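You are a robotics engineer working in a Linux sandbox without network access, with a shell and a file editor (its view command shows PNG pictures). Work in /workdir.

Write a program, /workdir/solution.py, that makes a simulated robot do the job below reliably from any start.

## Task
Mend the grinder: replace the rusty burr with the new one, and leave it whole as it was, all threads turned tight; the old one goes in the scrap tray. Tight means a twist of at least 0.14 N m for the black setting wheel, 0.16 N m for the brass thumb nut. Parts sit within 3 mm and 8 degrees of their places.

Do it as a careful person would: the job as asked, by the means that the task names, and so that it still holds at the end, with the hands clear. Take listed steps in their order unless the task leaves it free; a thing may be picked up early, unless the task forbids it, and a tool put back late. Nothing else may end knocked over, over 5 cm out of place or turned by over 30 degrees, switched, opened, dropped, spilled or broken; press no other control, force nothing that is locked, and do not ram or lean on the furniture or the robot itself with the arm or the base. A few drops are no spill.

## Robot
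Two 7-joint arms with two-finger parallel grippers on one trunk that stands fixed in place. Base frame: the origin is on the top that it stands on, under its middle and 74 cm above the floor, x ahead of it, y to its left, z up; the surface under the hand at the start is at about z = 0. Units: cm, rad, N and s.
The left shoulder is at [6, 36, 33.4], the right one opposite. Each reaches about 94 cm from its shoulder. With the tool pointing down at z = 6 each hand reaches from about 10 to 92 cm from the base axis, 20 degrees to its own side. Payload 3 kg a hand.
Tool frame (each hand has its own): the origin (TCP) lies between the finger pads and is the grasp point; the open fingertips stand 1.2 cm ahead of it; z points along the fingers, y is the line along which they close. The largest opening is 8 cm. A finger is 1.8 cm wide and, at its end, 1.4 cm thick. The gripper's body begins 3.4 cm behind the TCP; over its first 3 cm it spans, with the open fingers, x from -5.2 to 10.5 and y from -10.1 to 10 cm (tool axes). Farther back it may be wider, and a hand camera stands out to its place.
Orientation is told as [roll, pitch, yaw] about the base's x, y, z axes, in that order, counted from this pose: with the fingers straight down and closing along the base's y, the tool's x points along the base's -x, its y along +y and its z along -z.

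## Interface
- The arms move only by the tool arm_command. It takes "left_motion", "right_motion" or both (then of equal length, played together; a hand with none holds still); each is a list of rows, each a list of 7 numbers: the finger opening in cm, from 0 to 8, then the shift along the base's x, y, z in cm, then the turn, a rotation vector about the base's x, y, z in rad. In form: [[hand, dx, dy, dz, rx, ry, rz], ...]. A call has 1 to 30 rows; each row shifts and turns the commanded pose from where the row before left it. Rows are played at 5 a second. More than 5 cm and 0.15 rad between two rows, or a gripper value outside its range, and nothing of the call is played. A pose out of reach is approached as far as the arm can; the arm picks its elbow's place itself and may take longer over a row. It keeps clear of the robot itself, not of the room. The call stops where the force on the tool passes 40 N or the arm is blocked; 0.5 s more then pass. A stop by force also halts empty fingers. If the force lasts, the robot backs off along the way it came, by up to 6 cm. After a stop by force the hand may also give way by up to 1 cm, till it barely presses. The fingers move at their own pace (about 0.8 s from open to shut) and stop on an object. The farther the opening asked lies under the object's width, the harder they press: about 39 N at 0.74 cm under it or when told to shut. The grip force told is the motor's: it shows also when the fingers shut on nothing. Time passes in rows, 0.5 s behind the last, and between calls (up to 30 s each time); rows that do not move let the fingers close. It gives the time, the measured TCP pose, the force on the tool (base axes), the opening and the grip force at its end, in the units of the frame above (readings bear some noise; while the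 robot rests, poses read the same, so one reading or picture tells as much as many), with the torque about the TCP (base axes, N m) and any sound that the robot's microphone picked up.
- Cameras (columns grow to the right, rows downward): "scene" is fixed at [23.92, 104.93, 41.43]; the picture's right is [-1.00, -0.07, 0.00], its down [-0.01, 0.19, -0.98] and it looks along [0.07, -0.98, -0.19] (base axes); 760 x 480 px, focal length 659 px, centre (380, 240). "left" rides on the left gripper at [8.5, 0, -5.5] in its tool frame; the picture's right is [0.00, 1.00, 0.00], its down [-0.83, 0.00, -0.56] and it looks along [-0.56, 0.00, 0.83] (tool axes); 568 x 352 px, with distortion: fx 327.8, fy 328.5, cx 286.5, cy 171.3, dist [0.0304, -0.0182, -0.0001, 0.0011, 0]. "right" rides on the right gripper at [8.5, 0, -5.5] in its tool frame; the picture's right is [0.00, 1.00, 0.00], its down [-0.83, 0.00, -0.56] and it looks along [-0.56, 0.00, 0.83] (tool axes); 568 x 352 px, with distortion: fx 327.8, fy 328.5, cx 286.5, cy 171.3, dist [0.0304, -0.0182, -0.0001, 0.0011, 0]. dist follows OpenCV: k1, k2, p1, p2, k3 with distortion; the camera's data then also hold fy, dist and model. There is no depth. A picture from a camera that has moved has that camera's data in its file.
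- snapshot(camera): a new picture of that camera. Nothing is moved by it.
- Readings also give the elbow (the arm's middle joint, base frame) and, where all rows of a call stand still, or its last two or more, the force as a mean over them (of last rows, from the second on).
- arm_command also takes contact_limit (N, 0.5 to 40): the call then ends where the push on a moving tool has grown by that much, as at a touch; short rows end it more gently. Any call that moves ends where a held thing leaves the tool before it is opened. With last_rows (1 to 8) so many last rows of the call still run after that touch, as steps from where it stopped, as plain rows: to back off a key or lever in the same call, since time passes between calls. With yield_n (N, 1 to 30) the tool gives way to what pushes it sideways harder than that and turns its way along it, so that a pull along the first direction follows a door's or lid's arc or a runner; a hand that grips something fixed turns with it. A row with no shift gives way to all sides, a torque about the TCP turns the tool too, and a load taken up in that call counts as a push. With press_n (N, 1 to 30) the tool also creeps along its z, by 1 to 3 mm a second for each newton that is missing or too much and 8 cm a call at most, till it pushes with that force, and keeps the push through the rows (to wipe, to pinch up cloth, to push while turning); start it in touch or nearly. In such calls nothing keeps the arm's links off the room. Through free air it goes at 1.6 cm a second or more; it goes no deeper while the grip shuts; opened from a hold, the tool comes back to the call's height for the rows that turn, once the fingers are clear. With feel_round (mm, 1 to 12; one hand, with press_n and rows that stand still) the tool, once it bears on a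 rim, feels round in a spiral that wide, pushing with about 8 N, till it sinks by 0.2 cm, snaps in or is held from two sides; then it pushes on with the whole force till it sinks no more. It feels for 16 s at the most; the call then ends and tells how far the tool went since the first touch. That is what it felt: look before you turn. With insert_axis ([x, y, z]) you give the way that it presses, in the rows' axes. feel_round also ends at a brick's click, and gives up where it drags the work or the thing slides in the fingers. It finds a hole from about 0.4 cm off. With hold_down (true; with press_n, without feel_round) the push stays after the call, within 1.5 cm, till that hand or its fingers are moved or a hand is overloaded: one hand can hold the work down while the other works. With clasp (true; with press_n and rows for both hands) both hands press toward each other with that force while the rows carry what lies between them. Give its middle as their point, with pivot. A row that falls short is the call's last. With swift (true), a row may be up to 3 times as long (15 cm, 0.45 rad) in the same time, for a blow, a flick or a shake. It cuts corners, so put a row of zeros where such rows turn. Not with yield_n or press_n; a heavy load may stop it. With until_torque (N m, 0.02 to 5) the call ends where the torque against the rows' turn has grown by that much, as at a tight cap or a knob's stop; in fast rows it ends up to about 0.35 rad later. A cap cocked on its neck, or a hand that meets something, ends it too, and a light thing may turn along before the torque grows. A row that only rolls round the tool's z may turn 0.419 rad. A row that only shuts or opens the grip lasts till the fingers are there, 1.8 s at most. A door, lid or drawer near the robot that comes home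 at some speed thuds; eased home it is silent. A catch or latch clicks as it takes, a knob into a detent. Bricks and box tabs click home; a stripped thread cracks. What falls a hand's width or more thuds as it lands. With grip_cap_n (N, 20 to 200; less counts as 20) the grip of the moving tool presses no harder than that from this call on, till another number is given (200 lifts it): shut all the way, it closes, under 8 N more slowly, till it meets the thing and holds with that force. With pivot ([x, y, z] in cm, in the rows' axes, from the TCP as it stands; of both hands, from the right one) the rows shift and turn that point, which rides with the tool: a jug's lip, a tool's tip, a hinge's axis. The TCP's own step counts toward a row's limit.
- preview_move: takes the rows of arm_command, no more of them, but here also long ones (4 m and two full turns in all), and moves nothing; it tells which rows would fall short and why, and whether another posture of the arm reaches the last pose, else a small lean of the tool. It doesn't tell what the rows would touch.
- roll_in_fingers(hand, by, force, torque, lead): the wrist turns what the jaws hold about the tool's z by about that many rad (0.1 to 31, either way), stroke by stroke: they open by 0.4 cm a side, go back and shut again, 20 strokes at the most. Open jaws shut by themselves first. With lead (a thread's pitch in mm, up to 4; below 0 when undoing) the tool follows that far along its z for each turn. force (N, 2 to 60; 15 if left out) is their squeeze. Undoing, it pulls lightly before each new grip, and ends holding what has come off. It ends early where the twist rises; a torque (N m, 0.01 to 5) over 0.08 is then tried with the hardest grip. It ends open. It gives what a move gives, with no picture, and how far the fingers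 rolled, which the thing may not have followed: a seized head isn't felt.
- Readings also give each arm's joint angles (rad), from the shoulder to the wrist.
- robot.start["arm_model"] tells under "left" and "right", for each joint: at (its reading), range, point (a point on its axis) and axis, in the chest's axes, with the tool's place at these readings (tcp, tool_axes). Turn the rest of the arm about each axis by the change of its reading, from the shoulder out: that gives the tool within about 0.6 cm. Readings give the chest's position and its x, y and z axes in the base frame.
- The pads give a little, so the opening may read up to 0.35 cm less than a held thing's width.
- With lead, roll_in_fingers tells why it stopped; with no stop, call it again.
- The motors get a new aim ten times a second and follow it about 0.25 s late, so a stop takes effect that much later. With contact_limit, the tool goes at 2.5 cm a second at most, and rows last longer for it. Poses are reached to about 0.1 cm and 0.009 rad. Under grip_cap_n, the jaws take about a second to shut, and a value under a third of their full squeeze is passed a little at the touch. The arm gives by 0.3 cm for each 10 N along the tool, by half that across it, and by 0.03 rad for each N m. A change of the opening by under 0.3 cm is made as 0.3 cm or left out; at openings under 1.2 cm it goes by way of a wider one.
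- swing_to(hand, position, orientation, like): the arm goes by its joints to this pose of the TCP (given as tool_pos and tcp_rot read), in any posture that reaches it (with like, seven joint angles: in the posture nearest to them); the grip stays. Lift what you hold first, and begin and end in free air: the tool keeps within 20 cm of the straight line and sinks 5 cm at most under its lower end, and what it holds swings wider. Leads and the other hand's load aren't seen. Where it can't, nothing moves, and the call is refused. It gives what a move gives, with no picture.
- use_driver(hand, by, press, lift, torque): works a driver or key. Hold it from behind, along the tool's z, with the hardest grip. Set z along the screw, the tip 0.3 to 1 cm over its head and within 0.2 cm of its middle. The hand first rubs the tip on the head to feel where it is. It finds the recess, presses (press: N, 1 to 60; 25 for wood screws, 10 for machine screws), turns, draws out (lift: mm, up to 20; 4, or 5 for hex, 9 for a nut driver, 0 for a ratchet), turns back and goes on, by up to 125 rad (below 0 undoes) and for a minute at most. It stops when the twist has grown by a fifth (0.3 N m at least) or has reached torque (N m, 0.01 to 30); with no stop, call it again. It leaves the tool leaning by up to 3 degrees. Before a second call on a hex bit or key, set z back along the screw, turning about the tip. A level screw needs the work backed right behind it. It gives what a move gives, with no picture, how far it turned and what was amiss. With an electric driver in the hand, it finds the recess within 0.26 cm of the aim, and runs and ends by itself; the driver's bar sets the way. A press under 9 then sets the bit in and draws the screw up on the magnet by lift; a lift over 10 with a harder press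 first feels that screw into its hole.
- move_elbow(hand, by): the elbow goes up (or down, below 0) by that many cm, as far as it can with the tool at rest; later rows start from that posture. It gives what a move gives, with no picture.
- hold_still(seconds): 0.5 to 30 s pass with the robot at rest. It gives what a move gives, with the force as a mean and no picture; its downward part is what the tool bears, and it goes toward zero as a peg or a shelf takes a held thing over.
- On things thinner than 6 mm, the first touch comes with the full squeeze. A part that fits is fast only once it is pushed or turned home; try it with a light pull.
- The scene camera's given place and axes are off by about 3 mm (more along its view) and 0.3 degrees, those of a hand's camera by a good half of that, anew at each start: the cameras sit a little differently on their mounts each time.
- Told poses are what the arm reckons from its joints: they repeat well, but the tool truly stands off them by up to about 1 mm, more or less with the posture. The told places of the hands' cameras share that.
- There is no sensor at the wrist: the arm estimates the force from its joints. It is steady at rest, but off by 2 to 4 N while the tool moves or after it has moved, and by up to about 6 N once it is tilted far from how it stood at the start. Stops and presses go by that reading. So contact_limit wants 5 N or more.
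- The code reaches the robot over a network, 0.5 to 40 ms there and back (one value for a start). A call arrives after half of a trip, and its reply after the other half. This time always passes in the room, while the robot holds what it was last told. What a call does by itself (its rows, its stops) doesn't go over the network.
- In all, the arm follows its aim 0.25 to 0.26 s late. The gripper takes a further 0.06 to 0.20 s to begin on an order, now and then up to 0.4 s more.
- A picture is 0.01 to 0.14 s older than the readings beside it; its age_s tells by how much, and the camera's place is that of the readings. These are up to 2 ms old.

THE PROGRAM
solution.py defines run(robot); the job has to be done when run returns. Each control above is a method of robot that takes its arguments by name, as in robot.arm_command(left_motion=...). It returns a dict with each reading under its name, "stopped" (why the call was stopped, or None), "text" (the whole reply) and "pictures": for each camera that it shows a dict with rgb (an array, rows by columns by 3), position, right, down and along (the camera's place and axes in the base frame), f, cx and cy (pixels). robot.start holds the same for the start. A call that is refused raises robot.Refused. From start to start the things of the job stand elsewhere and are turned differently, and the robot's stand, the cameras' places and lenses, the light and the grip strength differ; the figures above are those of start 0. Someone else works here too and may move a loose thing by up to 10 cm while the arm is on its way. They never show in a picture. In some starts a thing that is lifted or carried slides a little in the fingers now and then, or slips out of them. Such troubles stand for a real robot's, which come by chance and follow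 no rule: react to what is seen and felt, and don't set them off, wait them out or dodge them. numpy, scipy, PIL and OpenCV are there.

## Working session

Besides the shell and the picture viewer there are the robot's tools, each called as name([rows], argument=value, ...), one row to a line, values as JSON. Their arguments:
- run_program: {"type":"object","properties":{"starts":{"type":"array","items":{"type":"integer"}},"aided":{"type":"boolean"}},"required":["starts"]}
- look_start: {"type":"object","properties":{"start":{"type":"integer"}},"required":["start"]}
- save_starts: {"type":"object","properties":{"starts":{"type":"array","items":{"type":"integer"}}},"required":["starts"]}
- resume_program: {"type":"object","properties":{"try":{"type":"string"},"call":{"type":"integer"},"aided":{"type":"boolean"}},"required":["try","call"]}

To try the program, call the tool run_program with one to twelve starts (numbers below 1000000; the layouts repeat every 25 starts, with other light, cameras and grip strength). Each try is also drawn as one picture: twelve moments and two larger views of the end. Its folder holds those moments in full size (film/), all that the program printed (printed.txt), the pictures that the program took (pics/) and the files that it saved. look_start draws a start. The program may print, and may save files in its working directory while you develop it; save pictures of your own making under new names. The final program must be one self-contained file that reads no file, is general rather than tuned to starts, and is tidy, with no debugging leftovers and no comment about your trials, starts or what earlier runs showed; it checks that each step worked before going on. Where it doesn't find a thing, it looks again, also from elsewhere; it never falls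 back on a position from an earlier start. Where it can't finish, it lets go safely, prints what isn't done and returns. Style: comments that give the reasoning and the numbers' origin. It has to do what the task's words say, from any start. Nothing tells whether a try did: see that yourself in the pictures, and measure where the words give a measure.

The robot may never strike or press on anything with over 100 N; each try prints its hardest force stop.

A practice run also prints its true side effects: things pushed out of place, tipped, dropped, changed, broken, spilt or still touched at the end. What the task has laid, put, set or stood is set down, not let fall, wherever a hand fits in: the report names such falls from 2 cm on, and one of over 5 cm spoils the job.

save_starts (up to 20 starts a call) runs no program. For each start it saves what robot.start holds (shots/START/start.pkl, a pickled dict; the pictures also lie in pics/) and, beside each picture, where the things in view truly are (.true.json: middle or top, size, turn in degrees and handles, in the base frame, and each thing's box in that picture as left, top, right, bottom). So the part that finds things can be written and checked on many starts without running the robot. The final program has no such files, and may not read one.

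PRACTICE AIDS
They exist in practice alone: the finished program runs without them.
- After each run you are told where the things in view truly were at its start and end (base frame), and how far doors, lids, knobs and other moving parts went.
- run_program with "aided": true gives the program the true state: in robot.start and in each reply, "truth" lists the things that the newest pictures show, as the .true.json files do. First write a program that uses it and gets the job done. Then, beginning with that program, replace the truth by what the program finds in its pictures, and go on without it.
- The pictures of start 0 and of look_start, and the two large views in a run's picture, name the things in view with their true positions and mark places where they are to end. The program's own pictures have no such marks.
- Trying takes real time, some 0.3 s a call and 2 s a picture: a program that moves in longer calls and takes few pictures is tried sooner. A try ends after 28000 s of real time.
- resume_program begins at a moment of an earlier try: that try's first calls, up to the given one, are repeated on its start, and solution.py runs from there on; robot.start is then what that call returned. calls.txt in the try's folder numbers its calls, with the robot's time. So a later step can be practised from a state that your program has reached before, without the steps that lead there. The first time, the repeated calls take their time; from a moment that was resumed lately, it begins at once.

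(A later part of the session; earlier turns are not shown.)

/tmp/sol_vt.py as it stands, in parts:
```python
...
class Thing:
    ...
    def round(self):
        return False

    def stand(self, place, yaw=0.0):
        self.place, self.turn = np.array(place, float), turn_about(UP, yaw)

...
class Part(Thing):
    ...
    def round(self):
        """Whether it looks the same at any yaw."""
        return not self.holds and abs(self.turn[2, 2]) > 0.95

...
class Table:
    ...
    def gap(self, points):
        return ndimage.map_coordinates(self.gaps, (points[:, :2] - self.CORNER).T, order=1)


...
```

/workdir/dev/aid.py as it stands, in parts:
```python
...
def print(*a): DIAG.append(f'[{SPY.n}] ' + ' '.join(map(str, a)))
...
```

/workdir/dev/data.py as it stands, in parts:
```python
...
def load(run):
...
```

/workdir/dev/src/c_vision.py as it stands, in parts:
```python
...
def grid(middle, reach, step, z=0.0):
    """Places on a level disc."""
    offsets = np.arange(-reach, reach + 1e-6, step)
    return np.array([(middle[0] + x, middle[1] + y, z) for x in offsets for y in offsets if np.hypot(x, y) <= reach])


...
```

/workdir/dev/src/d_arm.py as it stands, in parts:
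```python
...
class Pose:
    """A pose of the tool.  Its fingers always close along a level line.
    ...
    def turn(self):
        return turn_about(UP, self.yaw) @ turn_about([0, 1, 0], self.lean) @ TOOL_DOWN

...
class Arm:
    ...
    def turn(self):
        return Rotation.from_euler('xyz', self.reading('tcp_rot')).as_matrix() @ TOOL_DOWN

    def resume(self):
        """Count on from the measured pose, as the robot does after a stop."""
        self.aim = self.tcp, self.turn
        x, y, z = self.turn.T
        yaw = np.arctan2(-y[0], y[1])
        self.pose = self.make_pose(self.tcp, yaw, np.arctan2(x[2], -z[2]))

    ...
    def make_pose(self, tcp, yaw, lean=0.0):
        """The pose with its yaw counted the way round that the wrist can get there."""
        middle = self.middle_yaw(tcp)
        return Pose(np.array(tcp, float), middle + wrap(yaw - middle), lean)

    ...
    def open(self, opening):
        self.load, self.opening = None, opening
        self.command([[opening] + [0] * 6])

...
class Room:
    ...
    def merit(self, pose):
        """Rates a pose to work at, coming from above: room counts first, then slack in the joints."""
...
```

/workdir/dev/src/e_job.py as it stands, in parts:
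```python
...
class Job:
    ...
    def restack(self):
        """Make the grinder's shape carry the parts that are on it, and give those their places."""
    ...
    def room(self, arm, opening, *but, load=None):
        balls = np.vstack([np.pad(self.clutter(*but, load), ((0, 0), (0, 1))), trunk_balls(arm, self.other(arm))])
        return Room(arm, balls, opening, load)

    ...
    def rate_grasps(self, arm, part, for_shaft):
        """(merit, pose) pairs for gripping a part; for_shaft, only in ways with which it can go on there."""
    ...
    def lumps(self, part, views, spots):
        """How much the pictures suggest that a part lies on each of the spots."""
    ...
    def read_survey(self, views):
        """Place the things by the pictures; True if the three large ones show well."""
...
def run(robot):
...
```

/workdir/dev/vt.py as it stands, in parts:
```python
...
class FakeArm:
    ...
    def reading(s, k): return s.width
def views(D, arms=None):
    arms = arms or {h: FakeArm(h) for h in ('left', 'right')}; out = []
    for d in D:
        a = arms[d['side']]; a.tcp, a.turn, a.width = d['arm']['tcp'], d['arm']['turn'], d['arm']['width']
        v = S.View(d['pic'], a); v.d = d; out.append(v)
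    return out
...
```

```bash
cd /workdir && P=runs/039_start133/pics; python3 dev/mont.py v/a.png 3 0.8 $P/326_left.png $P/329_left.png $P/343_left.png $P/346_left.png $P/403_right.png $P/406_right.png $P/415_right.png $P/419_right.png $P/424_right.png; cat dev/src/c_vision.py
```

```text
# ------------------------------------------------------------------------------------------------
# Seeing
# ------------------------------------------------------------------------------------------------

COLOURS = ('wood', 'brass', 'rust', 'blue', 'grey', 'dark', 'glare')
WOOD_TINT = np.array([0.32, 0.43])  # log(red / green) and log(green / blue) of the table in white light


def finger(side, width):
    """One finger in the tool's axes, drawn a little stout, as it only serves to hide things."""
    loops = [(1.05, -0.1, 1.55, 1.3), (1.05, -0.1, 1.75, -1.0), (1.3, 0.0, 3.2, -3.4)]
    return [np.array([(x * half, side * (width / 2 + y), z) for x, y in ((-1, y0), (1, y0), (1, y1), (-1, y1))])
            for half, y0, y1, z in loops]


def sample(image, pixels):
    """The image between its pixels; zero outside it."""
    flat = np.zeros(((pixels[..., 0].size // 1000 + 1) * 1000, 2), np.float32)  # OpenCV wants short rows
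    flat[:pixels[..., 0].size] = pixels.reshape(-1, 2)
    values = cv2.remap(image, flat.reshape(-1, 1000, 2), None, cv2.INTER_LINEAR)
    return values.reshape(len(flat), *image.shape[2:])[:pixels[..., 0].size].reshape(pixels.shape[:-1] + image.shape[2:])


class View:
    """A picture from a hand's camera, freed of the lens's distortion and sorted into colours and edges."""

    def __init__(self, picture, arm):
        self.focal = np.array([picture['f'], picture.get('fy', picture['f'])])
        self.centre = np.array([picture['cx'], picture['cy']])
        self.told = np.array(picture['position']), np.array([picture[axis] for axis in ('right', 'down', 'along')]).T
        self.mount = arm.mount
        width = arm.reading('width')
        self.fingers = Thing('fingers', Shape([finger(-1, width), finger(1, width)]), arm.tcp, arm.turn)
        lens = np.array([[self.focal[0], 0, self.centre[0]], [0, self.focal[1], self.centre[1]], [0, 0, 1]])
        maps = cv2.initUndistortRectifyMap(lens, np.array(picture.get('dist', [0.0] * 5)), None, lens,
                                           picture['rgb'].shape[1::-1], cv2.CV_32FC1)
        self.rgb = cv2.remap(picture['rgb'].astype(np.float32), *maps, cv2.INTER_LINEAR, borderMode=cv2.BORDER_REPLICATE)
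        self.clear = 1 - self.cover([self.fingers])
        self.clear[:3] = self.clear[-3:] = self.clear[:, :3] = self.clear[:, -3:] = 0
        self.sort_colours(arm)
        self.find_edges()

    def sort_colours(self, arm):
        rgb = cv2.GaussianBlur(self.rgb, (0, 0), 1.0)
        tint = -np.diff(np.log(rgb + 6), axis=2)  # the 6 keeps the grain of dark spots out of it
        woody = (np.abs(tint - WOOD_TINT) < [0.2, 0.3]).all(2) & (self.clear > 0)
        if arm.cast is None:  # the first picture is mostly of the table, and gives the camera's cast
            arm.cast = np.median(tint[woody], axis=0) - WOOD_TINT
        warm, yellow = np.moveaxis(tint - arm.cast, 2, 0)
        light = rgb[..., 1] / (np.median(rgb[woody][:, 1]) if woody.sum() > 2000 else 140)
        glare = rgb.min(2) > 215
        brass = (yellow > 0.85) | ((yellow > 0.5) & (yellow > 3 * warm))
        rust = (warm > 0.33) & (warm > np.minimum(yellow + 0.09, 0.52)) & ~brass
        blue = (warm < -0.17) & (yellow < -0.12)
        grey = (np.abs(warm) < 0.15) & (np.abs(yellow) < 0.2) & ~blue
        dark = (grey & (light < 0.85)) | ((light < 0.25) & ~brass & ~rust & (yellow < 0.3))
        wood = (warm > 0.12) & (yellow > 0.12) & ~(brass | rust | grey | dark)
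        masks = (wood, brass, rust, blue, grey | dark, dark, glare)
        self.colours = {name: mask * self.clear for name, mask in zip(COLOURS, masks)}

    def find_edges(self):
        """The colour gradients' products, in shares of the local brightness, so that shade does no harm."""
        rgb = cv2.GaussianBlur(self.rgb, (0, 0), 0.8)
        level = cv2.GaussianBlur(self.rgb.mean(2), (0, 0), 7) + 25
        across, down = (cv2.Scharr(rgb, -1, *way, scale=1 / 32) / level[..., None] for way in ((1, 0), (0, 1)))
        self.gradients = np.dstack([(across ** 2).mean(2), (across * down).mean(2), (down ** 2).mean(2)])

    def camera(self):
        """The camera's place and axes, with what has been learnt about its mount."""
        place, axes = self.told
        return place + axes @ self.mount[:3], axes @ turn_about(self.mount[3:], 1)

    def project(self, points):
        place, axes = self.camera()
        local = (points - place) @ axes
        return local[..., :2] / np.maximum(local[..., 2:], 0.5) * self.focal + self.centre

    def hull(self, corners):
        return corners[cv2.convexHull(self.project(corners).astype(np.float32), returnPoints=False)[:, 0]]

    def cover(self, things, margin=0):
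        """The part of the picture that the things take up."""
        mask = np.zeros(self.rgb.shape[:2], np.uint8)
        for thing in things:
            for corners in thing.shape.corners:
                cv2.fillConvexPoly(mask, np.round(self.project(self.hull(thing.world(corners)))).astype(np.int32), 1)
        return cv2.dilate(mask, np.ones((2 * margin + 1,) * 2, np.uint8)).astype(np.float32)

    def hidden(self, points, things):
        """Whether the ray to each point runs through one of the things, by more than a graze."""
        eye = self.camera()[0]
        hidden = np.zeros(len(points), bool)
        for thing in things:
            start, rays = (eye - thing.place) @ thing.turn, (points - eye) @ thing.turn
            for faces in thing.shape.faces:
                outside, slopes = faces[:, :3] @ start + faces[:, 3] + 0.03, rays @ faces[:, :3].T + 1e-9
                crossings = -outside / slopes
                entry = np.where(slopes < 0, crossings, 0).max(1)
                hidden |= entry < np.where(slopes > 0, crossings, 1).min(1).clip(max=1)
        return hidden

    def outline(self, thing, others):
        """Points, 3 pixels apart, on the edges that a thing should show here, and the edges' normals."""
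        loops = [self.hull(thing.world(corners)) for corners in thing.shape.corners]
        if abs(unit(self.camera()[0] - thing.place) @ thing.turn[:, 2]) > 0.25:  # rims do not show edge on
            loops += [thing.world(rim) for rim in thing.shape.rims]
        points, runs = map(np.vstack, zip(*(along_loop(loop, 3, self.project(loop)) for loop in loops)))
        pixels = self.project(points)
        normals = (self.project(points + 1e-3 * runs) - pixels) @ [[0, -1], [1, 0]]
        shown = np.flatnonzero(sample(self.clear, pixels) > 0.99)
        shown = shown[~self.hidden(points[shown], [thing, *others])]
        return points[shown], normals[shown] / np.linalg.norm(normals[shown], axis=1, keepdims=True)

    def blank_edges(self, things):
        """Leave out the edges that known things show, lest they be taken for those of another."""
        for pixel in self.project(np.vstack([self.outline(thing, things)[0] for thing in things])):
            cv2.circle(self.clear, np.round(pixel).astype(int).tolist(), 4, 0, -1)

    def edge_strength(self, pixels, normals):
        """From 0 to 1, how sharply the picture changes along the normals and not across them."""
        xx, xy, yy = np.moveaxis(sample(self.gradients, pixels), -1, 0)
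        x, y = np.moveaxis(normals, -1, 0)
        lengthwise = xx * x * x + 2 * xy * x * y + yy * y * y
        excess = np.sqrt(np.abs(lengthwise)) - np.sqrt(np.abs(xx + yy - lengthwise))
        excess = np.maximum(excess, 0) * sample(self.clear, pixels)
        return excess / (excess + 0.03)  # the wood's grain stays under 0.015, a part's edge is over 0.04


def colour_scores(shape, views, places, turn, others=()):
    """How well the pictures' colours suit a shape at each of the places; what others cover does not count."""
    clears = [view.clear * (1 - view.cover(others, 2)) for view in views]
    scores = 0.0
    for colour, weight, points in shape.marks:
        found = seen = 0.0
        for view, clear in zip(views, clears):
            pixels = view.project(places[:, None] + points @ turn.T)
            found = found + sample(view.colours[colour] * clear, pixels).mean(1)
            seen = seen + sample(clear, pixels).mean(1)
        scores = scores + weight * found / (seen + 0.2)  # so that a glimpse counts for less than a full view
    return scores


def peaks(scores, places, count, spacing):
    """The indices of the best places that lie at least so far apart."""
    scores, best = scores.copy(), []
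    while len(best) < count and scores.max() > -np.inf:
        best.append(np.argmax(scores))
        scores[np.hypot(*(places[:, :2] - places[best[-1], :2]).T) < spacing] = -np.inf
    return best


def slack_of(shift, turn=0.0, lift=0.0, tilt=0.0):
    """The slack of a thing that stands on a more or less level face."""
    sizes = np.array([shift, shift, lift, tilt, tilt, turn])
    return np.diag(sizes)[sizes > 0]


def fit(thing, views, slack, others=(), learn_mount=False, rough=False):
    """Move a thing till its edges lie on those of the pictures; gives how well they do, from 0 to 1.

    slack has a row (shift, turn) for each way in which the thing may be off, sized by how far.
    With learn_mount, the camera's place on its hand is set right along with it.
    """
    mount, free = views[0].mount, len(slack)
    if learn_mount:  # the task gives about 2 mm and 0.2 degrees
        slack = block_diag(slack, np.diag([0.2] * 3 + [0.004] * 3))
    start = thing.place, thing.turn, mount.copy()

    def put(amounts):
        change = amounts @ slack
        thing.place, thing.turn = start[0] + change[:3], turn_about(change[3:6], 1) @ start[1]
        if learn_mount:
            mount[:] = start[2] + change[6:]

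    amounts, quality = np.zeros(len(slack)), 0.0
    dice = np.random.default_rng(0)
    for spread in (1.0,) if rough else (1.0, 0.25, 0.0, 0.0):
        outlines = [(view, *view.outline(thing, others)) for view in views]
        outlines = [(view, (points - thing.place) @ thing.turn, normals) for view, points, normals in outlines if len(points)]
        if sum(len(points) for _, points, _ in outlines) < 12:
            return 0.0

        # How far each edge point moves along its normal for each way of being off ...
        def offsets(amounts):
            put(amounts)
            return np.concatenate([(view.project(thing.world(points)) * normals).sum(1) for view, points, normals in outlines])
        moves = np.column_stack([offsets(amounts + 0.01 * way) for way in np.eye(len(slack))])
        moves = 100 * (moves - offsets(amounts)[:, None])
        # ... and the picture's edges along that normal, in steps of half a pixel.
        reach = min(spread * np.abs(moves).sum(1).max(), 40) + 5
        steps = np.arange(-2 * int(reach), 2 * int(reach) + 1) / 2
        edges = np.vstack([view.edge_strength(view.project(thing.world(points))[:, None] + steps[:, None] * normals[:, None], normals[:, None])
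                           for view, points, normals in outlines])
        rows = np.arange(len(edges))
        at = lambda table, shifts: table[rows, np.clip(np.round(2 * (shifts - steps[0])).astype(int), 0, len(steps) - 1)]

        change = np.zeros(len(slack))
        if spread:  # try many poses at once, as the nearest edge need not be the right one
            trials = np.zeros((2000, len(slack)))
            trials[1:, :free] = dice.uniform(-spread, spread, (1999, free))
            scores = at(ndimage.gaussian_filter1d(edges, 2.0), trials @ moves.T).mean(1)
            change = trials[np.argmax(scores - 0.02 * ((amounts + trials) ** 2).sum(1))]
        for _ in range(8):  # each point is drawn toward the strong edges within a pixel or two of it
            pull = edges ** 4 * np.exp(-0.5 * ((steps - (moves @ change)[:, None]) / 1.3) ** 2)
            mass = pull.sum(1) + 1e-9
            weighted = moves.T * (mass / (mass + 0.2))
            change = np.linalg.solve(weighted @ moves + 4 * np.eye(len(slack)), weighted @ (pull @ steps / mass) - 4 * amounts)
        amounts = amounts + change
        put(amounts)
        quality = at(edges, moves @ change).sum() / (len(edges) + 5)
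    return quality


def fit_best(thing, views, poses, slack, others=()):
    """Fit a thing roughly from each of several (place, turn) pairs, and finely from the best."""
    trials = []
    for thing.place, thing.turn in poses:
        trials.append((fit(thing, views, slack, others, rough=True), thing.place, thing.turn))
    _, thing.place, thing.turn = max(trials, key=lambda trial: trial[0])
    return fit(thing, views, slack / 2, others)


def find(thing, views, places, turns, others=()):
    """Set a thing where the pictures show it best, among the places and turns; gives that merit.

    Its colours pick the likely places, and its edges decide among them and among the turns.
    Several are tried, as a lamp's glare and the robot's feet are grey too.
    """
    size = np.ptp(thing.shape.cloud[:, 1])
    scores = np.array([colour_scores(thing.shape, views, places, turn, others) for turn in turns])
    found = []
    for index in peaks(scores.max(0), places, 6, size / 2):
        edges = fit_best(thing, views, [(places[index], turn) for turn in turns], slack_of(1.3, 0.2), others)
        colours = colour_scores(thing.shape, views, thing.place[None], thing.turn, others)[0]
        found.append((edges + 0.5 * colours, thing.place, thing.turn))
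    merit, thing.place, thing.turn = max(found, key=lambda item: item[0])
    return merit


def lump_scores(view, places, part, known):
    """How much each place looks like a lump of a part's size and colour, and whether the picture can tell.

    The known parts and the lamps' glare do not count; but a lump may end against a known part.
    """
    eye, axes = view.camera()
    glare = cv2.dilate(cv2.erode(view.colours['glare'], np.ones((9, 9))), np.ones((35, 35)))
    taken = view.cover(known, 3)
    clear = view.clear * (1 - glare) * (1 - taken)
    ways, middles = circle(1, 0, count=12)[:, None, :2], view.project(places)
    radii = 0.54 * part.width * view.focal[0] / np.maximum((places - eye) @ axes[:, 2], 5)
    rings = lambda *sizes: middles[:, None, None] + ways * np.multiply.outer(radii, sizes)[:, None, :, None]
    pixels = rings(*np.linspace(0.5, 1.4, 13))  # from the burr's top face out to a part's corners
    strengths = (view.edge_strength(pixels, ways) * sample(clear, pixels) + 0.4 * sample(taken, pixels)).max(2)
    edges = np.sort(strengths, axis=1)[:, :8].mean(1)  # a straight edge fills only the best third
    inside, outside = (sample(view.colours[part.shape.colour] * clear, rings(*sizes)).mean((1, 2)) for sizes in ((0.3, 0.7), (1.9,)))
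    return edges + 0.4 * np.maximum(inside - outside, 0), sample(clear, middles)


def colour_share(thing, views):
    """How much of what a thing covers in the pictures has its colour."""
    metal = replace(thing, shape=Shape(thing.shape.pieces[:2]))  # only the crank has a third piece: its wooden knob
    masks = [view.cover([metal]) * view.clear for view in views]
    found = sum((mask * view.colours[thing.shape.colour]).sum() for mask, view in zip(masks, views))
    return found / (sum(mask.sum() for mask in masks) + 1)


def shows_hole(part, views):
    """Whether the face that a standing part turns up has a hole, which is under half as bright as what surrounds it."""
    top = np.append(part.place[:2], part.world(part.shape.extremes)[:, 2].max())
    shades = [[sample(view.rgb.mean(2), view.project(top + circle(radius, 0))) for radius in (0.15, 0.6)] for view in views]
    return any(inside.min() < 0.5 * np.median(outside) for inside, outside in shades)


def recognise(part, views, spot, others, propped):
    """Lay a part about a spot in the way that suits the pictures best; gives how well its edges do.

    If it may be propped on something, it is also tried at the tilts between those in which it can rest.
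    """
    middle = (part.shape.corners[0].min(0) + part.shape.corners[-1].max(0)) / 2
    points = [middle] if len(part.shape.corners) < 3 else [0.6 * UP, *part.handles]  # the crank's hub or its knob
    slack = slack_of(0.25 * part.width + 0.4, 0.25)
    resting = slack_of(0.3, 0.15, 0.05, 0.04 * (part.shape is CRANK)), 0.0
    leaning = slack_of(0.4, 0.15, 0.4, 0.3), 0.08  # its slack, and the handicap for being free to suit any picture better
    ways = [(rest, [resting] + propped * [leaning]) for rest in part.rests]
    ways += propped * [(turn_about([0, 1, 0], tilt), [leaning]) for tilt in np.radians([30, 60, 120, 150])
                       if np.cos(tilt) > min(rest[2, 2] for rest in part.rests)]
    trials = []
    for rest, freedoms in ways:
        poses = []
        for turn in level_turns(TURN, TURN / 16) if part.holds or abs(rest[2, 2]) < 0.9 else [np.eye(3)]:
            for point in points:
                part.lay(point, spot, turn @ rest)
                poses.append((fit(part, views, slack, others, rough=True), part.place, part.turn))
        for (_, part.place, part.turn), (freedom, handicap) in itertools.product(sorted(poses, key=lambda pose: -pose[0])[:2 + 2 * propped], freedoms):
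            quality = fit(part, views, freedom, others) - handicap
            trials.append((quality - 0.03 * part.fallen, part.place, part.turn))  # in doubt, it stands upright
    quality, part.place, part.turn = max(trials, key=lambda trial: trial[0])
    return quality


def grid(middle, reach, step, z=0.0):
    """Places on a level disc."""
    offsets = np.arange(-reach, reach + 1e-6, step)
    return np.array([(middle[0] + x, middle[1] + y, z) for x in offsets for y in offsets if np.hypot(x, y) <= reach])


def level_turns(period, step=np.radians(15)):
    return [turn_about(UP, yaw) for yaw in np.arange(0, period - 1e-6, step)]
```

View /workdir/v/a.png

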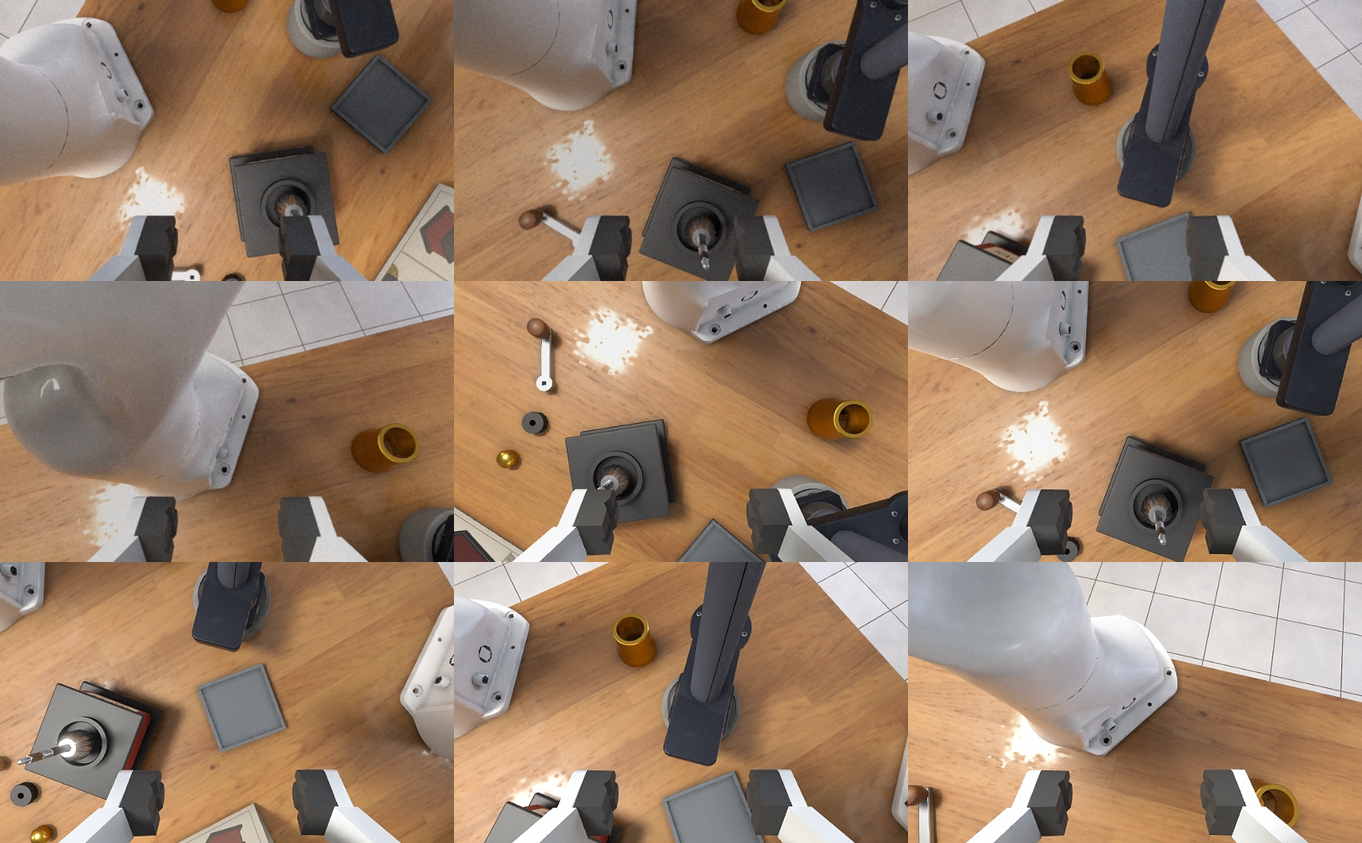

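```bash
cd /workdir && cat dev/t_burr.py | head -50; echo ------; cat dev/vt.py | head -90; echo ------; cat dev/aid.py; echo -----; cat dev/mock.py
```

```text
import sys,pickle,json; sys.path.insert(0,'/workdir/dev')
from vt import *
from data import load_clean
def job_of(run):
    n=int(run.split('start')[1]); st=pickle.load(open(f'/workdir/shots/{n%25}/start.pkl','rb'))
    class R: start=st
    j=S.Job(R); D=load_clean(run); T={}
    for f in glob.glob(f'/workdir/shots/{n%25}/pics/*.true.json'):
        for t in json.load(open(f))['things']: T[t['name']]=t
    return j,D,T
if __name__=='__main__':
    j,D,T=job_of('/workdir/runs/036_start132'); V=views(D[:4]); print(j.read_survey(V), j.board.place, j.new.place, j.missing and 'missing', T['new burr']['centre'])
    print('fit there',S.fit(j.new,V,S.slack_of(.3),[j.grinder]))
    j.new.stand([28.5,29,.6]); print('fit true',S.fit(j.new,V,S.slack_of(.3),[j.grinder]),j.new.place, [round(S.fit(S.replace(j.new),[v],S.slack_of(.3),[j.grinder]),2) for v in V])
    ims=[overlay(v,j.new,[j.grinder],z=5,crop=150) for v in V[::2]]; cv2.imwrite('/workdir/v/b.png',np.hstack(ims)[...,::-1])
------
"""Helpers for trying the vision on stored pictures."""
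import sys, importlib.util, subprocess, glob, numpy as np, cv2
sys.path.insert(0, '/workdir/dev')
from data import load
src = ''.join(open(f).read() for f in sorted(glob.glob('/workdir/dev/src/[a-z]*_*.py'), key=lambda f: f.split('/')[-1].split('_')[0]))
open('/tmp/sol_vt.py', 'w').write(src)
spec = importlib.util.spec_from_file_location('sol', '/tmp/sol_vt.py'); S = importlib.util.module_from_spec(spec); sys.modules['sol'] = S; spec.loader.exec_module(S)
np.set_printoptions(precision=2, suppress=True, linewidth=220)
NAMES = {'grinder': 'grinder body', 'scrap tray': 'scrap tray', 'board': 'spares board', 'thumb nut': 'brass thumb nut', 'crank': 'crank',
         'setting wheel': 'black setting wheel', 'hopper': 'brass hopper', 'rusty burr': 'rusty burr', 'new burr': 'new burr'}
class FakeArm:
    def __init__(s, side): s.side = side; s.mount = np.zeros(6); s.cast = None
    def reading(s, k): return s.width
def views(D, arms=None):
    arms = arms or {h: FakeArm(h) for h in ('left', 'right')}; out = []
    for d in D:
        a = arms[d['side']]; a.tcp, a.turn, a.width = d['arm']['tcp'], d['arm']['turn'], d['arm']['width']
        v = S.View(d['pic'], a); v.d = d; out.append(v)
    return out
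def things(truth):
    T = {t.name: t for t in (S.Thing('grinder', S.BODY), S.Thing('scrap tray', S.TRAY), S.Thing('board', S.BOARD), *S.make_parts())}
    for k in list(T):
        t = truth.get(NAMES[k])
        if t is None: del T[k]; continue
        c = np.array(t['centre'], float); yaw = np.radians(t['yaw'])
        if k == 'crank': c -= 3.585 * S.heading(yaw)
        c[2] = t['foot_top_z'][0]; T[k].stand(c, yaw); T[k].true_tilt = t['tilt']
    return T
PAL = dict(wood=(150, 100, 50), brass=(255, 220, 0), rust=(255, 0, 0), blue=(0, 0, 255), grey=(170, 170, 170), dark=(60, 60, 60), glare=(255, 255, 255))
def classes(v):
    im = np.zeros(v.rgb.shape, np.uint8); im[:] = (0, 120, 0)
    for k, c in PAL.items(): im[v.colours[k] > .5] = c
    return im
def overlay(v, th, others=(), z=1, crop=None, img=None):
    im = cv2.resize((v.rgb if img is None else img).astype(np.uint8), None, fx=z, fy=z, interpolation=cv2.INTER_CUBIC)
    P, N = v.outline(th, others); px = v.project(P); e = v.edge_strength(px, N)
    for p, s in zip((px + .5) * z - .5, e):
        cv2.circle(im, tuple(np.round(p * 16).astype(int)), 16 if z > 1.5 else 10, (0, 255, 0) if s > .4 else (255, 0, 255), -1, cv2.LINE_AA, 4)
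    if crop is not None:
        c = (v.project(th.world(th.shape.cloud.mean(0))) * z).astype(int)
        im = cv2.copyMakeBorder(im, crop, crop, crop, crop, cv2.BORDER_CONSTANT); c = np.clip(c, 0, np.array(im.shape[1::-1]) - 2 * crop)
        im = im[c[1]:c[1] + 2 * crop, c[0]:c[0] + 2 * crop]
    return im
def sheet(ims, cols, out='/workdir/v/m1.png', scale=1):
    h, w = max(i.shape[0] for i in ims), max(i.shape[1] for i in ims); M = np.zeros((h * -(-len(ims) // cols), w * cols, 3), np.uint8)
    for k, i in enumerate(ims): M[k // cols * h:k // cols * h + i.shape[0], k % cols * w:k % cols * w + i.shape[1]] = i
    if scale != 1: M = cv2.resize(M, None, fx=scale, fy=scale, interpolation=cv2.INTER_AREA)
    cv2.imwrite(out, M[..., ::-1])
def stacked(T, names=None):
    g = T['grinder']; sh = S.BODY
    for k, p in T.items():
        if isinstance(p, S.Part) and S.apart(p.place, g.place) < .4 and abs(p.place[2] - p.seat) < .25: sh = sh.carrying(p.shape, p.seat)
    g.shape = sh; return g
import pickle
def calibrated(run):
    D=load(run); V=views(D); M=pickle.load(open('/workdir/v/mounts.pkl','rb'))
    for v in V: v.mount[:]=M.get((run,v.d['side']),0)
    return D,V
def cases(name=None):
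    for c in pickle.load(open('/workdir/v/cases.pkl','rb')):
        if name and c['name']!=name: continue
        arms={h:FakeArm(h) for h in ('left','right')}; views(c['first'][:2],arms); V=views(c['D'],arms)
        for v in V: v.mount[:]=v.d['arm']['mount']
        B=c['B']; P={t.name:t for t in S.make_parts()}; p=P[c['name']]; p.place,p.turn=B[c['name']][:2]
        g=S.Thing('grinder',S.BODY); g.place,g.turn=B['grinder'][:2]
        for k,t in P.items():
            if B[k][2]: g.shape=g.shape.carrying(t.shape,t.seat)
        yield c,V,p,g
------


# ======================= practice only: a log of the calls =======================
import pickle, time, traceback
NAMES = {'grinder': 'grinder body', 'scrap tray': 'scrap tray', 'board': 'spares board', 'thumb nut': 'brass thumb nut', 'crank': 'crank',
         'setting wheel': 'black setting wheel', 'hopper': 'brass hopper', 'rusty burr': 'rusty burr', 'new burr': 'new burr'}
TRUTH = {}
LOG = []
DIAG = []
shout = print
def print(*a): DIAG.append(f'[{SPY.n}] ' + ' '.join(map(str, a)))
class Spy:
    def __init__(s, robot):
        s.r = robot; s.start = robot.start; s.Refused = robot.Refused; s.n = 0; s.job = None; s.tag = ''; s.t = 0
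        s.note(robot.start)
    def note(s, r):
        for t in r.get('truth', []):
            TRUTH[t['name']] = dict(t, n=s.n)
    def __getattr__(s, name):
        f = getattr(s.r, name)
        def call(**kw):
            r = f(**kw); s.n += 1; s.note(r); s.t = r.get('time_s', s.t)
            e = dict(n=s.n, call=name, tag=s.tag, why=[f.name for f in traceback.extract_stack()[-7:-1]], kw=kw, reply={k: v for k, v in r.items() if k not in ('pictures', 'text')})
            if 'pictures' in r:
                e['cam'] = {c: {k: v for k, v in p.items() if k != 'rgb'} for c, p in r['pictures'].items()}
            j = s.job
            if j:
                e['arms'] = {a.side: dict(aim=a.aim, tcp=a.tcp, turn=a.turn, width=a.reading('width'), load=a.load and a.load.name, in_hand=a.load and a.load.in_hand, mount=a.mount.copy(), yaw=a.pose.yaw, lean=a.pose.lean) for a in j.arms}
                e['belief'] = {t.name: (t.place, t.turn, getattr(t, 'mounted', None)) for t in (j.grinder, j.tray, j.board, *j.parts)}
            LOG.append(e)
            if name == 'preview_move':
                for k in r:
                    if 'fall short' in k: DIAG.append(f'   preview {s.n} {s.tag} {r[k][r[k].find('('):][:70]}')
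            if name == 'arm_command':
                for k in r:
                    if 'out of reach' in k or 'sound' in k or 'heard' in k or 'leant' in k: DIAG.append(f'   call {s.n} {s.tag} {k} {str(r[k])[:120]}')
                if r['stopped'] and 'as much as was asked' not in r['stopped']: DIAG.append(f"   stop {s.n} {s.tag} {r['stopped'][:90]}")
            return r
        return call


_fit = fit
def fit(thing, views, slack, *a, **k):
    p = thing.place; q = _fit(thing, views, slack, *a, **k)
    who = traceback.extract_stack()[-2].name
    if who not in ('find', 'recognise', 'fit_best'):
        FITS.append((SPY.n, who, thing.name, q, p, thing.place, thing.turn))
        if q < 0.45: DIAG.append(f'   low {SPY.n} {who} {thing.name} {q:.2f}')
    return q
_recognise = recognise
def recognise(part, views, spot, others, propped):
    e = _recognise(part, views, spot, others, propped); q = e + .3 * colour_share(part, views); t = TRUTH.get(NAMES[part.name], {})
    DIAG.append(f'   recognise {SPY.n} {part.name} q {q:.2f} views {len(views)} at {np.round(part.world(part.shape.extremes.mean(0)), 1)} tilt {np.degrees(part.tilt):.0f} yaw {np.degrees(part.yaw):.0f}; true {t.get("centre")} {t.get("tilt")} {t.get("yaw")} edges {e:.2f}')
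    return e
FITS = []
JOB = Job
def run(robot):
    global SPY
    SPY = spy = Spy(robot); job = JOB(spy); spy.job = job
    t0 = time.process_time()
    try:
        for name, step in job.steps():
            spy.tag = name
            step()
            print(name, 'ok t=%.0f call %d' % (spy.t, spy.n), job.working.side[0])
        end = 'DONE cpu %.0f' % (time.process_time() - t0)
    except (Lost, Stuck, robot.Refused) as trouble:
        end = f'STOPPED {spy.tag}: {trouble}'
        job.let_go()
    except Exception:
        end = 'CRASH ' + traceback.format_exc()[-300:]; print(traceback.format_exc())
    print(end); shout(end)
    pickle.dump(LOG, open('log.pkl', 'wb')); pickle.dump(FITS, open('fits.pkl', 'wb'))
    open('diag.txt', 'w').write('\n'.join(DIAG) + '\n')
-----
"""Kinematic stand-in for the robot with crude pictures, to exercise the code: [DROP=p] python3 mock.py start..."""
import sys, pickle, json, glob, importlib.util, numpy as np, time, os, cv2
from scipy.spatial.transform import Rotation as Rot
spec = importlib.util.spec_from_file_location('sol', os.environ.get('SOL', '/workdir/solution.py')); S = importlib.util.module_from_spec(spec); sys.modules['sol']=S; spec.loader.exec_module(S)
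os.chdir('/tmp')
sys.path.insert(0, '/workdir/dev'); from data import load
DROP = float(os.environ.get('DROP', 0)); SEED = int(os.environ.get('SEED', 0))
COL = {'grinder': (90, 90, 90), 'scrap tray': (100, 140, 200), 'board': (130, 130, 130), 'thumb nut': (210, 160, 30), 'hopper': (200, 150, 30), 'crank': (170, 170, 170),
       'setting wheel': (50, 50, 50), 'rusty burr': (130, 60, 40), 'new burr': (180, 180, 180)}
FLIP = np.diag([1., -1, -1])
CAM = np.array([[0, 1, 0], [-.83, 0, -.56], [-.56, 0, .83]]) / [[1], [1.00125], [1.00125]]
class Mock:
    class Refused(Exception): pass
    def __init__(s, n):
        s.start = pickle.load(open(f'/workdir/shots/{n % 25}/start.pkl', 'rb')); s.T = {}; s.rng = np.random.default_rng(n + 1000 * SEED)
        D = load(sorted(glob.glob(f'/workdir/runs/02[0-5]*_start{n}') or [f[:-8] for f in glob.glob(f'/workdir/runs/0[23]*_start{n}/log.pkl')])[0]); s.pics = {h: [d['pic'] for d in D[:4] if d['side'] == h] for h in ('left', 'right')}
        for f in glob.glob(f'/workdir/shots/{n % 25}/pics/*.true.json'):
            for t in json.load(open(f))['things']: s.T[t['name']] = t
        for d in D[::-1]: s.T.update(d['now'])
        if 'scrap tray' not in s.T: s.T['scrap tray'] = dict(name='scrap tray', centre=s.T['scrap']['top'], yaw=s.T['scrap']['yaw'], tilt=0, foot_top_z=[0, 2.2])
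        if 'spares board' not in s.T: s.T['spares board'] = s.T['new burr']
        g = s.T['grinder body']; s.g = np.array(g['centre'][:2]); s.P = {}; s.fixed = []
        for k, sh in (('grinder', S.BODY), ('scrap tray', S.TRAY), ('board', S.BOARD)):
            t = S.Thing(k, sh); t.stand([*s.T[S.NAMES[k]]['centre'][:2], 0], np.radians(s.T[S.NAMES[k]]['yaw'])); s.fixed.append(t)
        for p in S.make_parts():
            if p.mounted: p.stand([*s.g, p.seat], np.radians(g['yaw']))
            else: p.stand([*s.T['new burr']['centre'][:2], 0.6], 0)
            p.ang = 0.0; s.P[p.name] = p
        s.A = {h: dict(p=np.array(s.start[h + '_tool_pos']), R=Rot.from_euler('xyz', s.start[h + '_tcp_rot']).as_matrix() @ S.TOOL_DOWN, w=8.0, held=None, M=0, F=0) for h in ('left', 'right')}
        s.t = 0; s.drops = []; s.wood = {}
    def reply(s, stopped=None):
        r = dict(stopped=stopped, time_s=s.t)
        for h, a in s.A.items():
            r.update({h + '_tool_pos': list(a['p']), h + '_tcp_rot': list(Rot.from_matrix(a['R'] @ S.TOOL_DOWN).as_euler('xyz')), h + '_width': a['w'], h + '_joint angles': [0] * 7, h + '_elbow': [0] * 3, h + '_moment': [0, 0, a['M']], h + '_ft_force': [0, 0, a['F']]})
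        r['truth'] = [dict(name=S.NAMES[p.name], centre=list(np.round(p.world(p.shape.extremes.mean(0)), 1).tolist()), yaw=round(np.degrees(p.yaw)), tilt=round(np.degrees(p.tilt))) for p in s.P.values()]; return r
    def snapshot(s, camera):
        if s.pics[camera]: return dict(pictures={camera: s.pics[camera].pop(0)})
        a = s.A[camera]; eye = a['p'] + a['R'] @ [8.5, 0, -5.5]; ax = a['R'] @ CAM.T
        cast = next(x for x in S.SPY.job.arms if x.side == camera).cast; gain = np.exp([cast[0], 0, -cast[1]])
        im = np.zeros((352, 568, 3), np.uint8); im[:] = (193, 140, 91)
        def px(P):
            L = (P - eye) @ ax; return np.round((L[:, :2] / np.maximum(L[:, 2:], .5) * 328 + [286.5, 171.3]) * 16).clip(-1e6, 1e6).astype(np.int32)
        items = [(t, k) for t in s.fixed[1:] + s.fixed[:1] for k in range(len(t.shape.corners)) if k < 3]
        items += sorted([(t, k) for t in s.P.values() for k in range(len(t.shape.corners))], key=lambda i: i[0].world(i[0].shape.corners[i[1]].mean(0))[2] + .001 * i[1])
        for t, k in items:
            C = t.world(t.shape.corners[k])
            if ((C - eye) @ ax[:, 2]).min() < 1: continue
            h = cv2.convexHull(px(C)); c = np.array(COL[t.name]); cv2.fillConvexPoly(im, h, (c * (1 - .1 * k)).tolist(), cv2.LINE_AA, 4)
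            cv2.polylines(im, [h], True, (c * (.6 - .1 * k)).tolist(), 1, cv2.LINE_AA, 4)
            if k == min(len(t.shape.corners), 3) - 1:
                for rim in t.shape.rims:
                    if ((eye - t.world(rim[0])) @ t.turn[:, 2] > 0) == (rim[0, 2] > .3): cv2.polylines(im, [px(t.world(rim))], True, (c * .5).tolist(), 1, cv2.LINE_AA, 4)
        im = np.clip(im * gain + s.rng.normal(0, 1.5, im.shape), 0, 255).astype(np.uint8)
        return dict(truth=s.reply()['truth'], pictures={camera: dict(rgb=im, position=eye, right=ax[:, 0], down=ax[:, 1], along=ax[:, 2], f=328., cx=286.5, cy=171.3)})
    def swing_to(s, hand, position, orientation, like):
        s.A[hand].update(p=np.array(position), R=Rot.from_euler('xyz', orientation).as_matrix() @ S.TOOL_DOWN); return s.reply()
    def move_elbow(s, **kw): return s.reply()
    hold_still = move_elbow
    def preview_move(s, **kw): return {}
    def level(s, p):
        return next((z for t, z in zip(s.fixed[1:], (.4, .6)) if np.abs((p - t.place) @ t.turn)[:2].max() < 4.8), 0)
    def settle(s, p):
        if S.apart(p.place, s.g) < 1: return
        def laid(rest):  # the rest, turned about the vertical, that is nearest to the present turn
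            return max((S.turn_about(S.UP, y) @ rest for y in np.radians(np.arange(0, 360, 1))), key=lambda R: R[:, 2] @ p.turn[:, 2] + (.3 if p.holds else .01) * R[:, 0] @ p.turn[:, 0])
        rests = p.rests if p.name != 'setting wheel' else [p.rests[1] if abs(p.turn[2, 2]) < .375 else p.rests[0] if p.turn[2, 2] > 0 else FLIP]
        R = max(map(laid, rests), key=lambda R: R[:, 2] @ p.turn[:, 2]); c = p.shape.extremes.mean(0); w = p.world(c)
        p.lay(c, np.array([*w[:2], s.level(w)]), R)
    def leaf(s):
        L = s.T['spice grinder leaflet']; return np.array(L['centre']) * [1, 1, 0], S.turn_about(S.UP, np.radians(L['yaw']))
    def leaf_gap(s, a):
        if 'spice grinder leaflet' not in s.T: return
        c, R = s.leaf(); P = (S.hand_corners(a['w']) @ a['R'].T + a['p'] - c) @ R
        d = np.max([np.abs(P[:, 0]) - 21, P[:, 1] - 9.65, P[:, 2] - 26.5, (-9.65 + .577 * P[:, 2] - P[:, 1]) * .866], axis=0).min(); s.least = min(getattr(s, 'least', 99), d)
    def drop(s, a):
        p = a['held']; a.update(held=None, w=0); j = S.SPY.job
        for k in range(300):
            w = np.array([*a['p'][:2] + s.rng.normal(0, 7 + k / 10, 2), 0])
            if os.environ.get('LEAF'):
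                c, R = s.leaf(); w = c + R @ [s.rng.uniform(-21, 21), -9.65 - p.width / 2 - (4 if p.name == 'crank' else 0) - s.rng.uniform(0.3, 4), 0]
            if j.table.gap(w[None])[0] > (1 if os.environ.get('LEAF') else 4) and all(S.apart(w, t.place) > 12 for t in s.fixed) and all(S.apart(w, q.place) > 7 for q in s.P.values() if q is not p) and np.hypot(*w[:2]) > 12 and np.hypot(w[0] - 6, abs(w[1]) - 36) > 15: break
        p.lay(p.shape.extremes.mean(0), w, S.turn_about(S.UP, s.rng.uniform(0, 6.3)) @ (FLIP if p.name == 'setting wheel' and s.rng.random() < float(os.environ.get('FLIP', .4)) else p.rests[s.rng.integers(len(p.rests))]))
        s.drops.append((p.name[:7], np.round(w[:2]).astype(int).tolist(), round(np.degrees(p.tilt)))); S.DIAG.append(f'   DROP {s.drops[-1]}')
    def arm_command(s, **kw):
        h = 'left' if 'left_motion' in kw else 'right'; a = s.A[h]; rows = np.array(kw[h + '_motion']); assert len(rows) <= 30
        s.t += 0.5
        for r in rows:
            s.t += 0.2
            assert np.linalg.norm(r[1:4]) <= 5 and (np.linalg.norm(r[4:]) <= 0.15 or (abs(r[6]) <= .419 and not r[4:6].any())) and 0 <= r[0] <= 8, r
            if r[0] > 0:
                if a['held']: s.settle(a['held'])
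                s.t += 0.6 * (a['w'] != r[0]); a.update(w=r[0], held=None, M=0)
            elif not a['held'] and a['w']:
                d = lambda p: min(np.linalg.norm(p.world(q) - a['p']) for q in (p.grip * S.UP, *p.handles))
                s.t += 0.8; p = min(s.P.values(), key=lambda p: np.linalg.norm(p.place + p.grip * S.UP - a['p']) if S.apart(p.place, s.g) < 1 else d(p))
                if d(p) < 1: a.update(w=p.width, held=p)
                else: a['w'] = 0
            dR = Rot.from_rotvec(r[4:]).as_matrix(); p = a['held']; old = a['p']
            a['p'] = a['p'] + r[1:4]; a['R'] = dR @ a['R']; s.leaf_gap(a)
            if p:
                p.place = a['p'] + dR @ (p.place - old); p.turn = dR @ p.turn
                on = S.apart(p.place, s.g) < 0.3
                if on and p.turn[2, 2] > 0 and p.pitch and p.place[2] < p.seat + p.entry + 0.25:
                    full = p.entry / p.pitch * S.TURN
                    p.ang = np.clip(p.ang + r[6], -1, full); a['M'] = 0.3 * max(0, -p.ang)
                    if p.ang < full: p.place[2] = p.seat + p.entry * p.ang / full
                floor = p.seat + p.entry * (p.ang > 1 and p.turn[2, 2] > 0) if on else s.level(p.place); low = p.place[2] if on and p.turn[2, 2] > 0 else p.world(p.shape.extremes)[:, 2].min()
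                if 'contact_limit' in kw and r[3] < 0 and low < floor:
                    a['p'][2] += floor - low; p.place[2] += floor - low
                    return s.reply('as much as was asked')
                if np.linalg.norm(r[1:4]) > 2 and s.rng.random() < DROP and len(s.drops) < int(os.environ.get('MAXD', 5)) and os.environ.get('ONLY', '') in p.name:
                    s.drop(a); return s.reply('the held thing left the tool')
        return s.reply()
S.Arm.raise_elbow = lambda s: None
if __name__ == '__main__':
    import io, contextlib
    for n in map(int, sys.argv[1:]):
        S.TRUTH.clear(); S.LOG.clear(); S.DIAG.clear(); m = Mock(n); buf = io.StringIO()
        with contextlib.redirect_stdout(buf): S.run(m)
        out = list(S.DIAG); open(f'/tmp/mock{n}.txt', 'w').write('\n'.join(out) + '\n')
        arms = ''.join(l.split()[-1] for l in out if ' ok t=' in l)
        ok = all(S.apart(p.place, m.g) < .3 and abs(p.place[2] - p.seat) < .3 and p.tilt < .1 for k, p in m.P.items() if k != 'rusty burr') and m.level(m.P['rusty burr'].place) == .4
        print(n, arms, 'WHOLE' if ok else 'not whole', out[-1].replace('\n',' ')[-130:], 'leaf %.1f' % getattr(m, 'least', 99), 't', int(m.t), 'calls', len(S.LOG), 'retries', sum('Trying' in l for l in out), m.drops)
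```

```bash
cd /workdir && sed -n 1,60p dev/data.py && cat > dev/t_back.py <<'E'
import sys,pickle; sys.path.insert(0,'/workdir/dev')
from vt import *
def state(run,n):
    """The job as it believed things to be at call n of a spy run."""
    k=int(run.split('start')[1]); st=pickle.load(open(f'/workdir/shots/{k%25}/start.pkl','rb'))
    class R: start=st
    j=S.Job(R); D=load(run); L=pickle.load(open(run+'/log.pkl','rb')); V=views(D); j.read_survey(V[:4])
    e=[e for e in L if e['n']<=n and e['call']=='arm_command'][-1]
    for t in (j.grinder,j.tray,j.board,*j.parts):
        t.place,t.turn,m=e['belief'][t.name]
        if m is not None: t.mounted=m
    j.restack()
    for a in j.arms: a.reply=e['reply']; a.resume(); a.opening=min(a.reading('width'),8)
    return j,D,V,L
if __name__=='__main__':
    j,D,V,L=state('/workdir/runs/039_start133',288); p=j.hopper; j.missing=[p]
    spot=np.array([-7.6,-11.5,0]); print('gap',j.table.gap(spot[None]))
    for v in V:
        if v.d['n']>285: print(v.d['n'],v.d['side'],j.lumps(p,[v],S.grid(spot,1.5,.5)).max().round(2),end=' | ')
    print()
    for n in (288,360):
        j,_,_,_=state('/workdir/runs/039_start133',n); p=j.hopper; j.missing=[p]; arm=j.arms[n>300]; room=j.room(arm,arm.opening)
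        for dist in (18,24,30):
            target=np.array([8.5,0,-5.5])+dist*np.array([-.56,0,.83])
            print(arm.side,dist,[(lean,sum(room.merit(arm.make_pose(spot+S.UP-S.Pose(S.UP,y,lean).turn@target,y,lean))>-np.inf for y in S.YAWS)) for lean in (-.3,0,.3,.59,.89)])
        p.stand(spot,0); g=j.rate_grasps(arm,p,False); print(arm.side,'grasps',[(round(m,1),round(q.yaw,1),q.lean) for m,q in sorted(g,key=lambda x:-x[0])[:6]])
E
python3 dev/t_back.py 2>&1 | tail -14 | cut -c1-700
```

```text
"""Loads the pictures of a run with their camera data, truth and the arm's state."""
import pickle, glob, os, numpy as np, cv2
def load(run):
    L = pickle.load(open(f'{run}/log.pkl', 'rb')); out = []; truth = {}
    files = sorted(f for f in glob.glob(f'{run}/pics/*.png') if not os.path.basename(f).startswith('000_'))
    files.sort(key=lambda f: int(os.path.basename(f).split('_')[0]))
    snaps = [e for e in L if e['call'] == 'snapshot']
    for e, f in zip(snaps, files):
        side = e['kw']['camera']; assert side in f, (f, side)
        pic = dict(e['cam'][side], rgb=cv2.imread(f)[..., ::-1].copy())
        now = {t['name']: t for t in e['reply'].get('truth', [])}
        truth = {**truth, **now}
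        out.append(dict(file=f, side=side, pic=pic, now=now, truth=truth, arm=e['arms'][side], tag=e['tag'], belief=e['belief'], n=e['n'], why=e.get('why')))
    return out
import json
def load_clean(run, width=4.0):
    """Pictures of a clean run; the tool's pose follows from the camera's."""
    CAM = np.array([[0, 1, 0], [-.83, 0, -.56], [-.56, 0, .83]]) / [[1], [1.00125], [1.00125]]; out = []
    for f in sorted((f for f in glob.glob(f'{run}/pics/*.png') if not os.path.basename(f).startswith('000_')), key=lambda f: int(os.path.basename(f).split('_')[0])):
        j = json.load(open(f[:-4] + '.json')); R = np.array([j['right'], j['down'], j['along']]).T @ CAM
        out.append(dict(file=f, n=int(os.path.basename(f).split('_')[0]), side=f[:-4].split('_')[-1], pic=dict(j, rgb=cv2.imread(f)[..., ::-1].copy()),
                        arm=dict(tcp=np.array(j['position']) - R @ [8.5, 0, -5.5], turn=R, width=width if len(out) > 3 else 8.0)))
    return out
gap [3.39]
289 left 0.0 | 292 left 0.7 | 295 left 0.0 | 298 left 0.0 | 301 left 0.0 | 305 left 1.11 | 308 left 1.05 | 313 left 0.88 | 317 left 0.0 | 321 left 0.0 | 325 left 0.0 | 339 left 0.0 | 361 right 1.13 | 364 right 0.67 | 367 right 0.0 | 370 right 0.0 | 373 right 0.0 | 377 right 1.1 | 381 right 0.0 | 386 right 0.0 | 390 right 0.0 | 395 right 0.0 | 399 right 0.0 | 404 right 0.0 | 407 right 0.0 | 
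left 18 [(-0.3, 0), (0, 0), (0.3, 0), (0.59, 0), (0.89, 0)]
left 24 [(-0.3, np.int64(1)), (0, 0), (0.3, 0), (0.59, 0), (0.89, np.int64(2))]
left 30 [(-0.3, np.int64(2)), (0, 0), (0.3, 0), (0.59, 0), (0.89, np.int64(4))]
left grasps []
right 18 [(-0.3, 0), (0, 0), (0.3, 0), (0.59, 0), (0.89, 0)]
right 24 [(-0.3, 0), (0, 0), (0.3, 0), (0.59, 0), (0.89, 0)]
right 30 [(-0.3, 0), (0, 0), (0.3, 0), (0.59, 0), (0.89, np.int64(4))]
right grasps []
```

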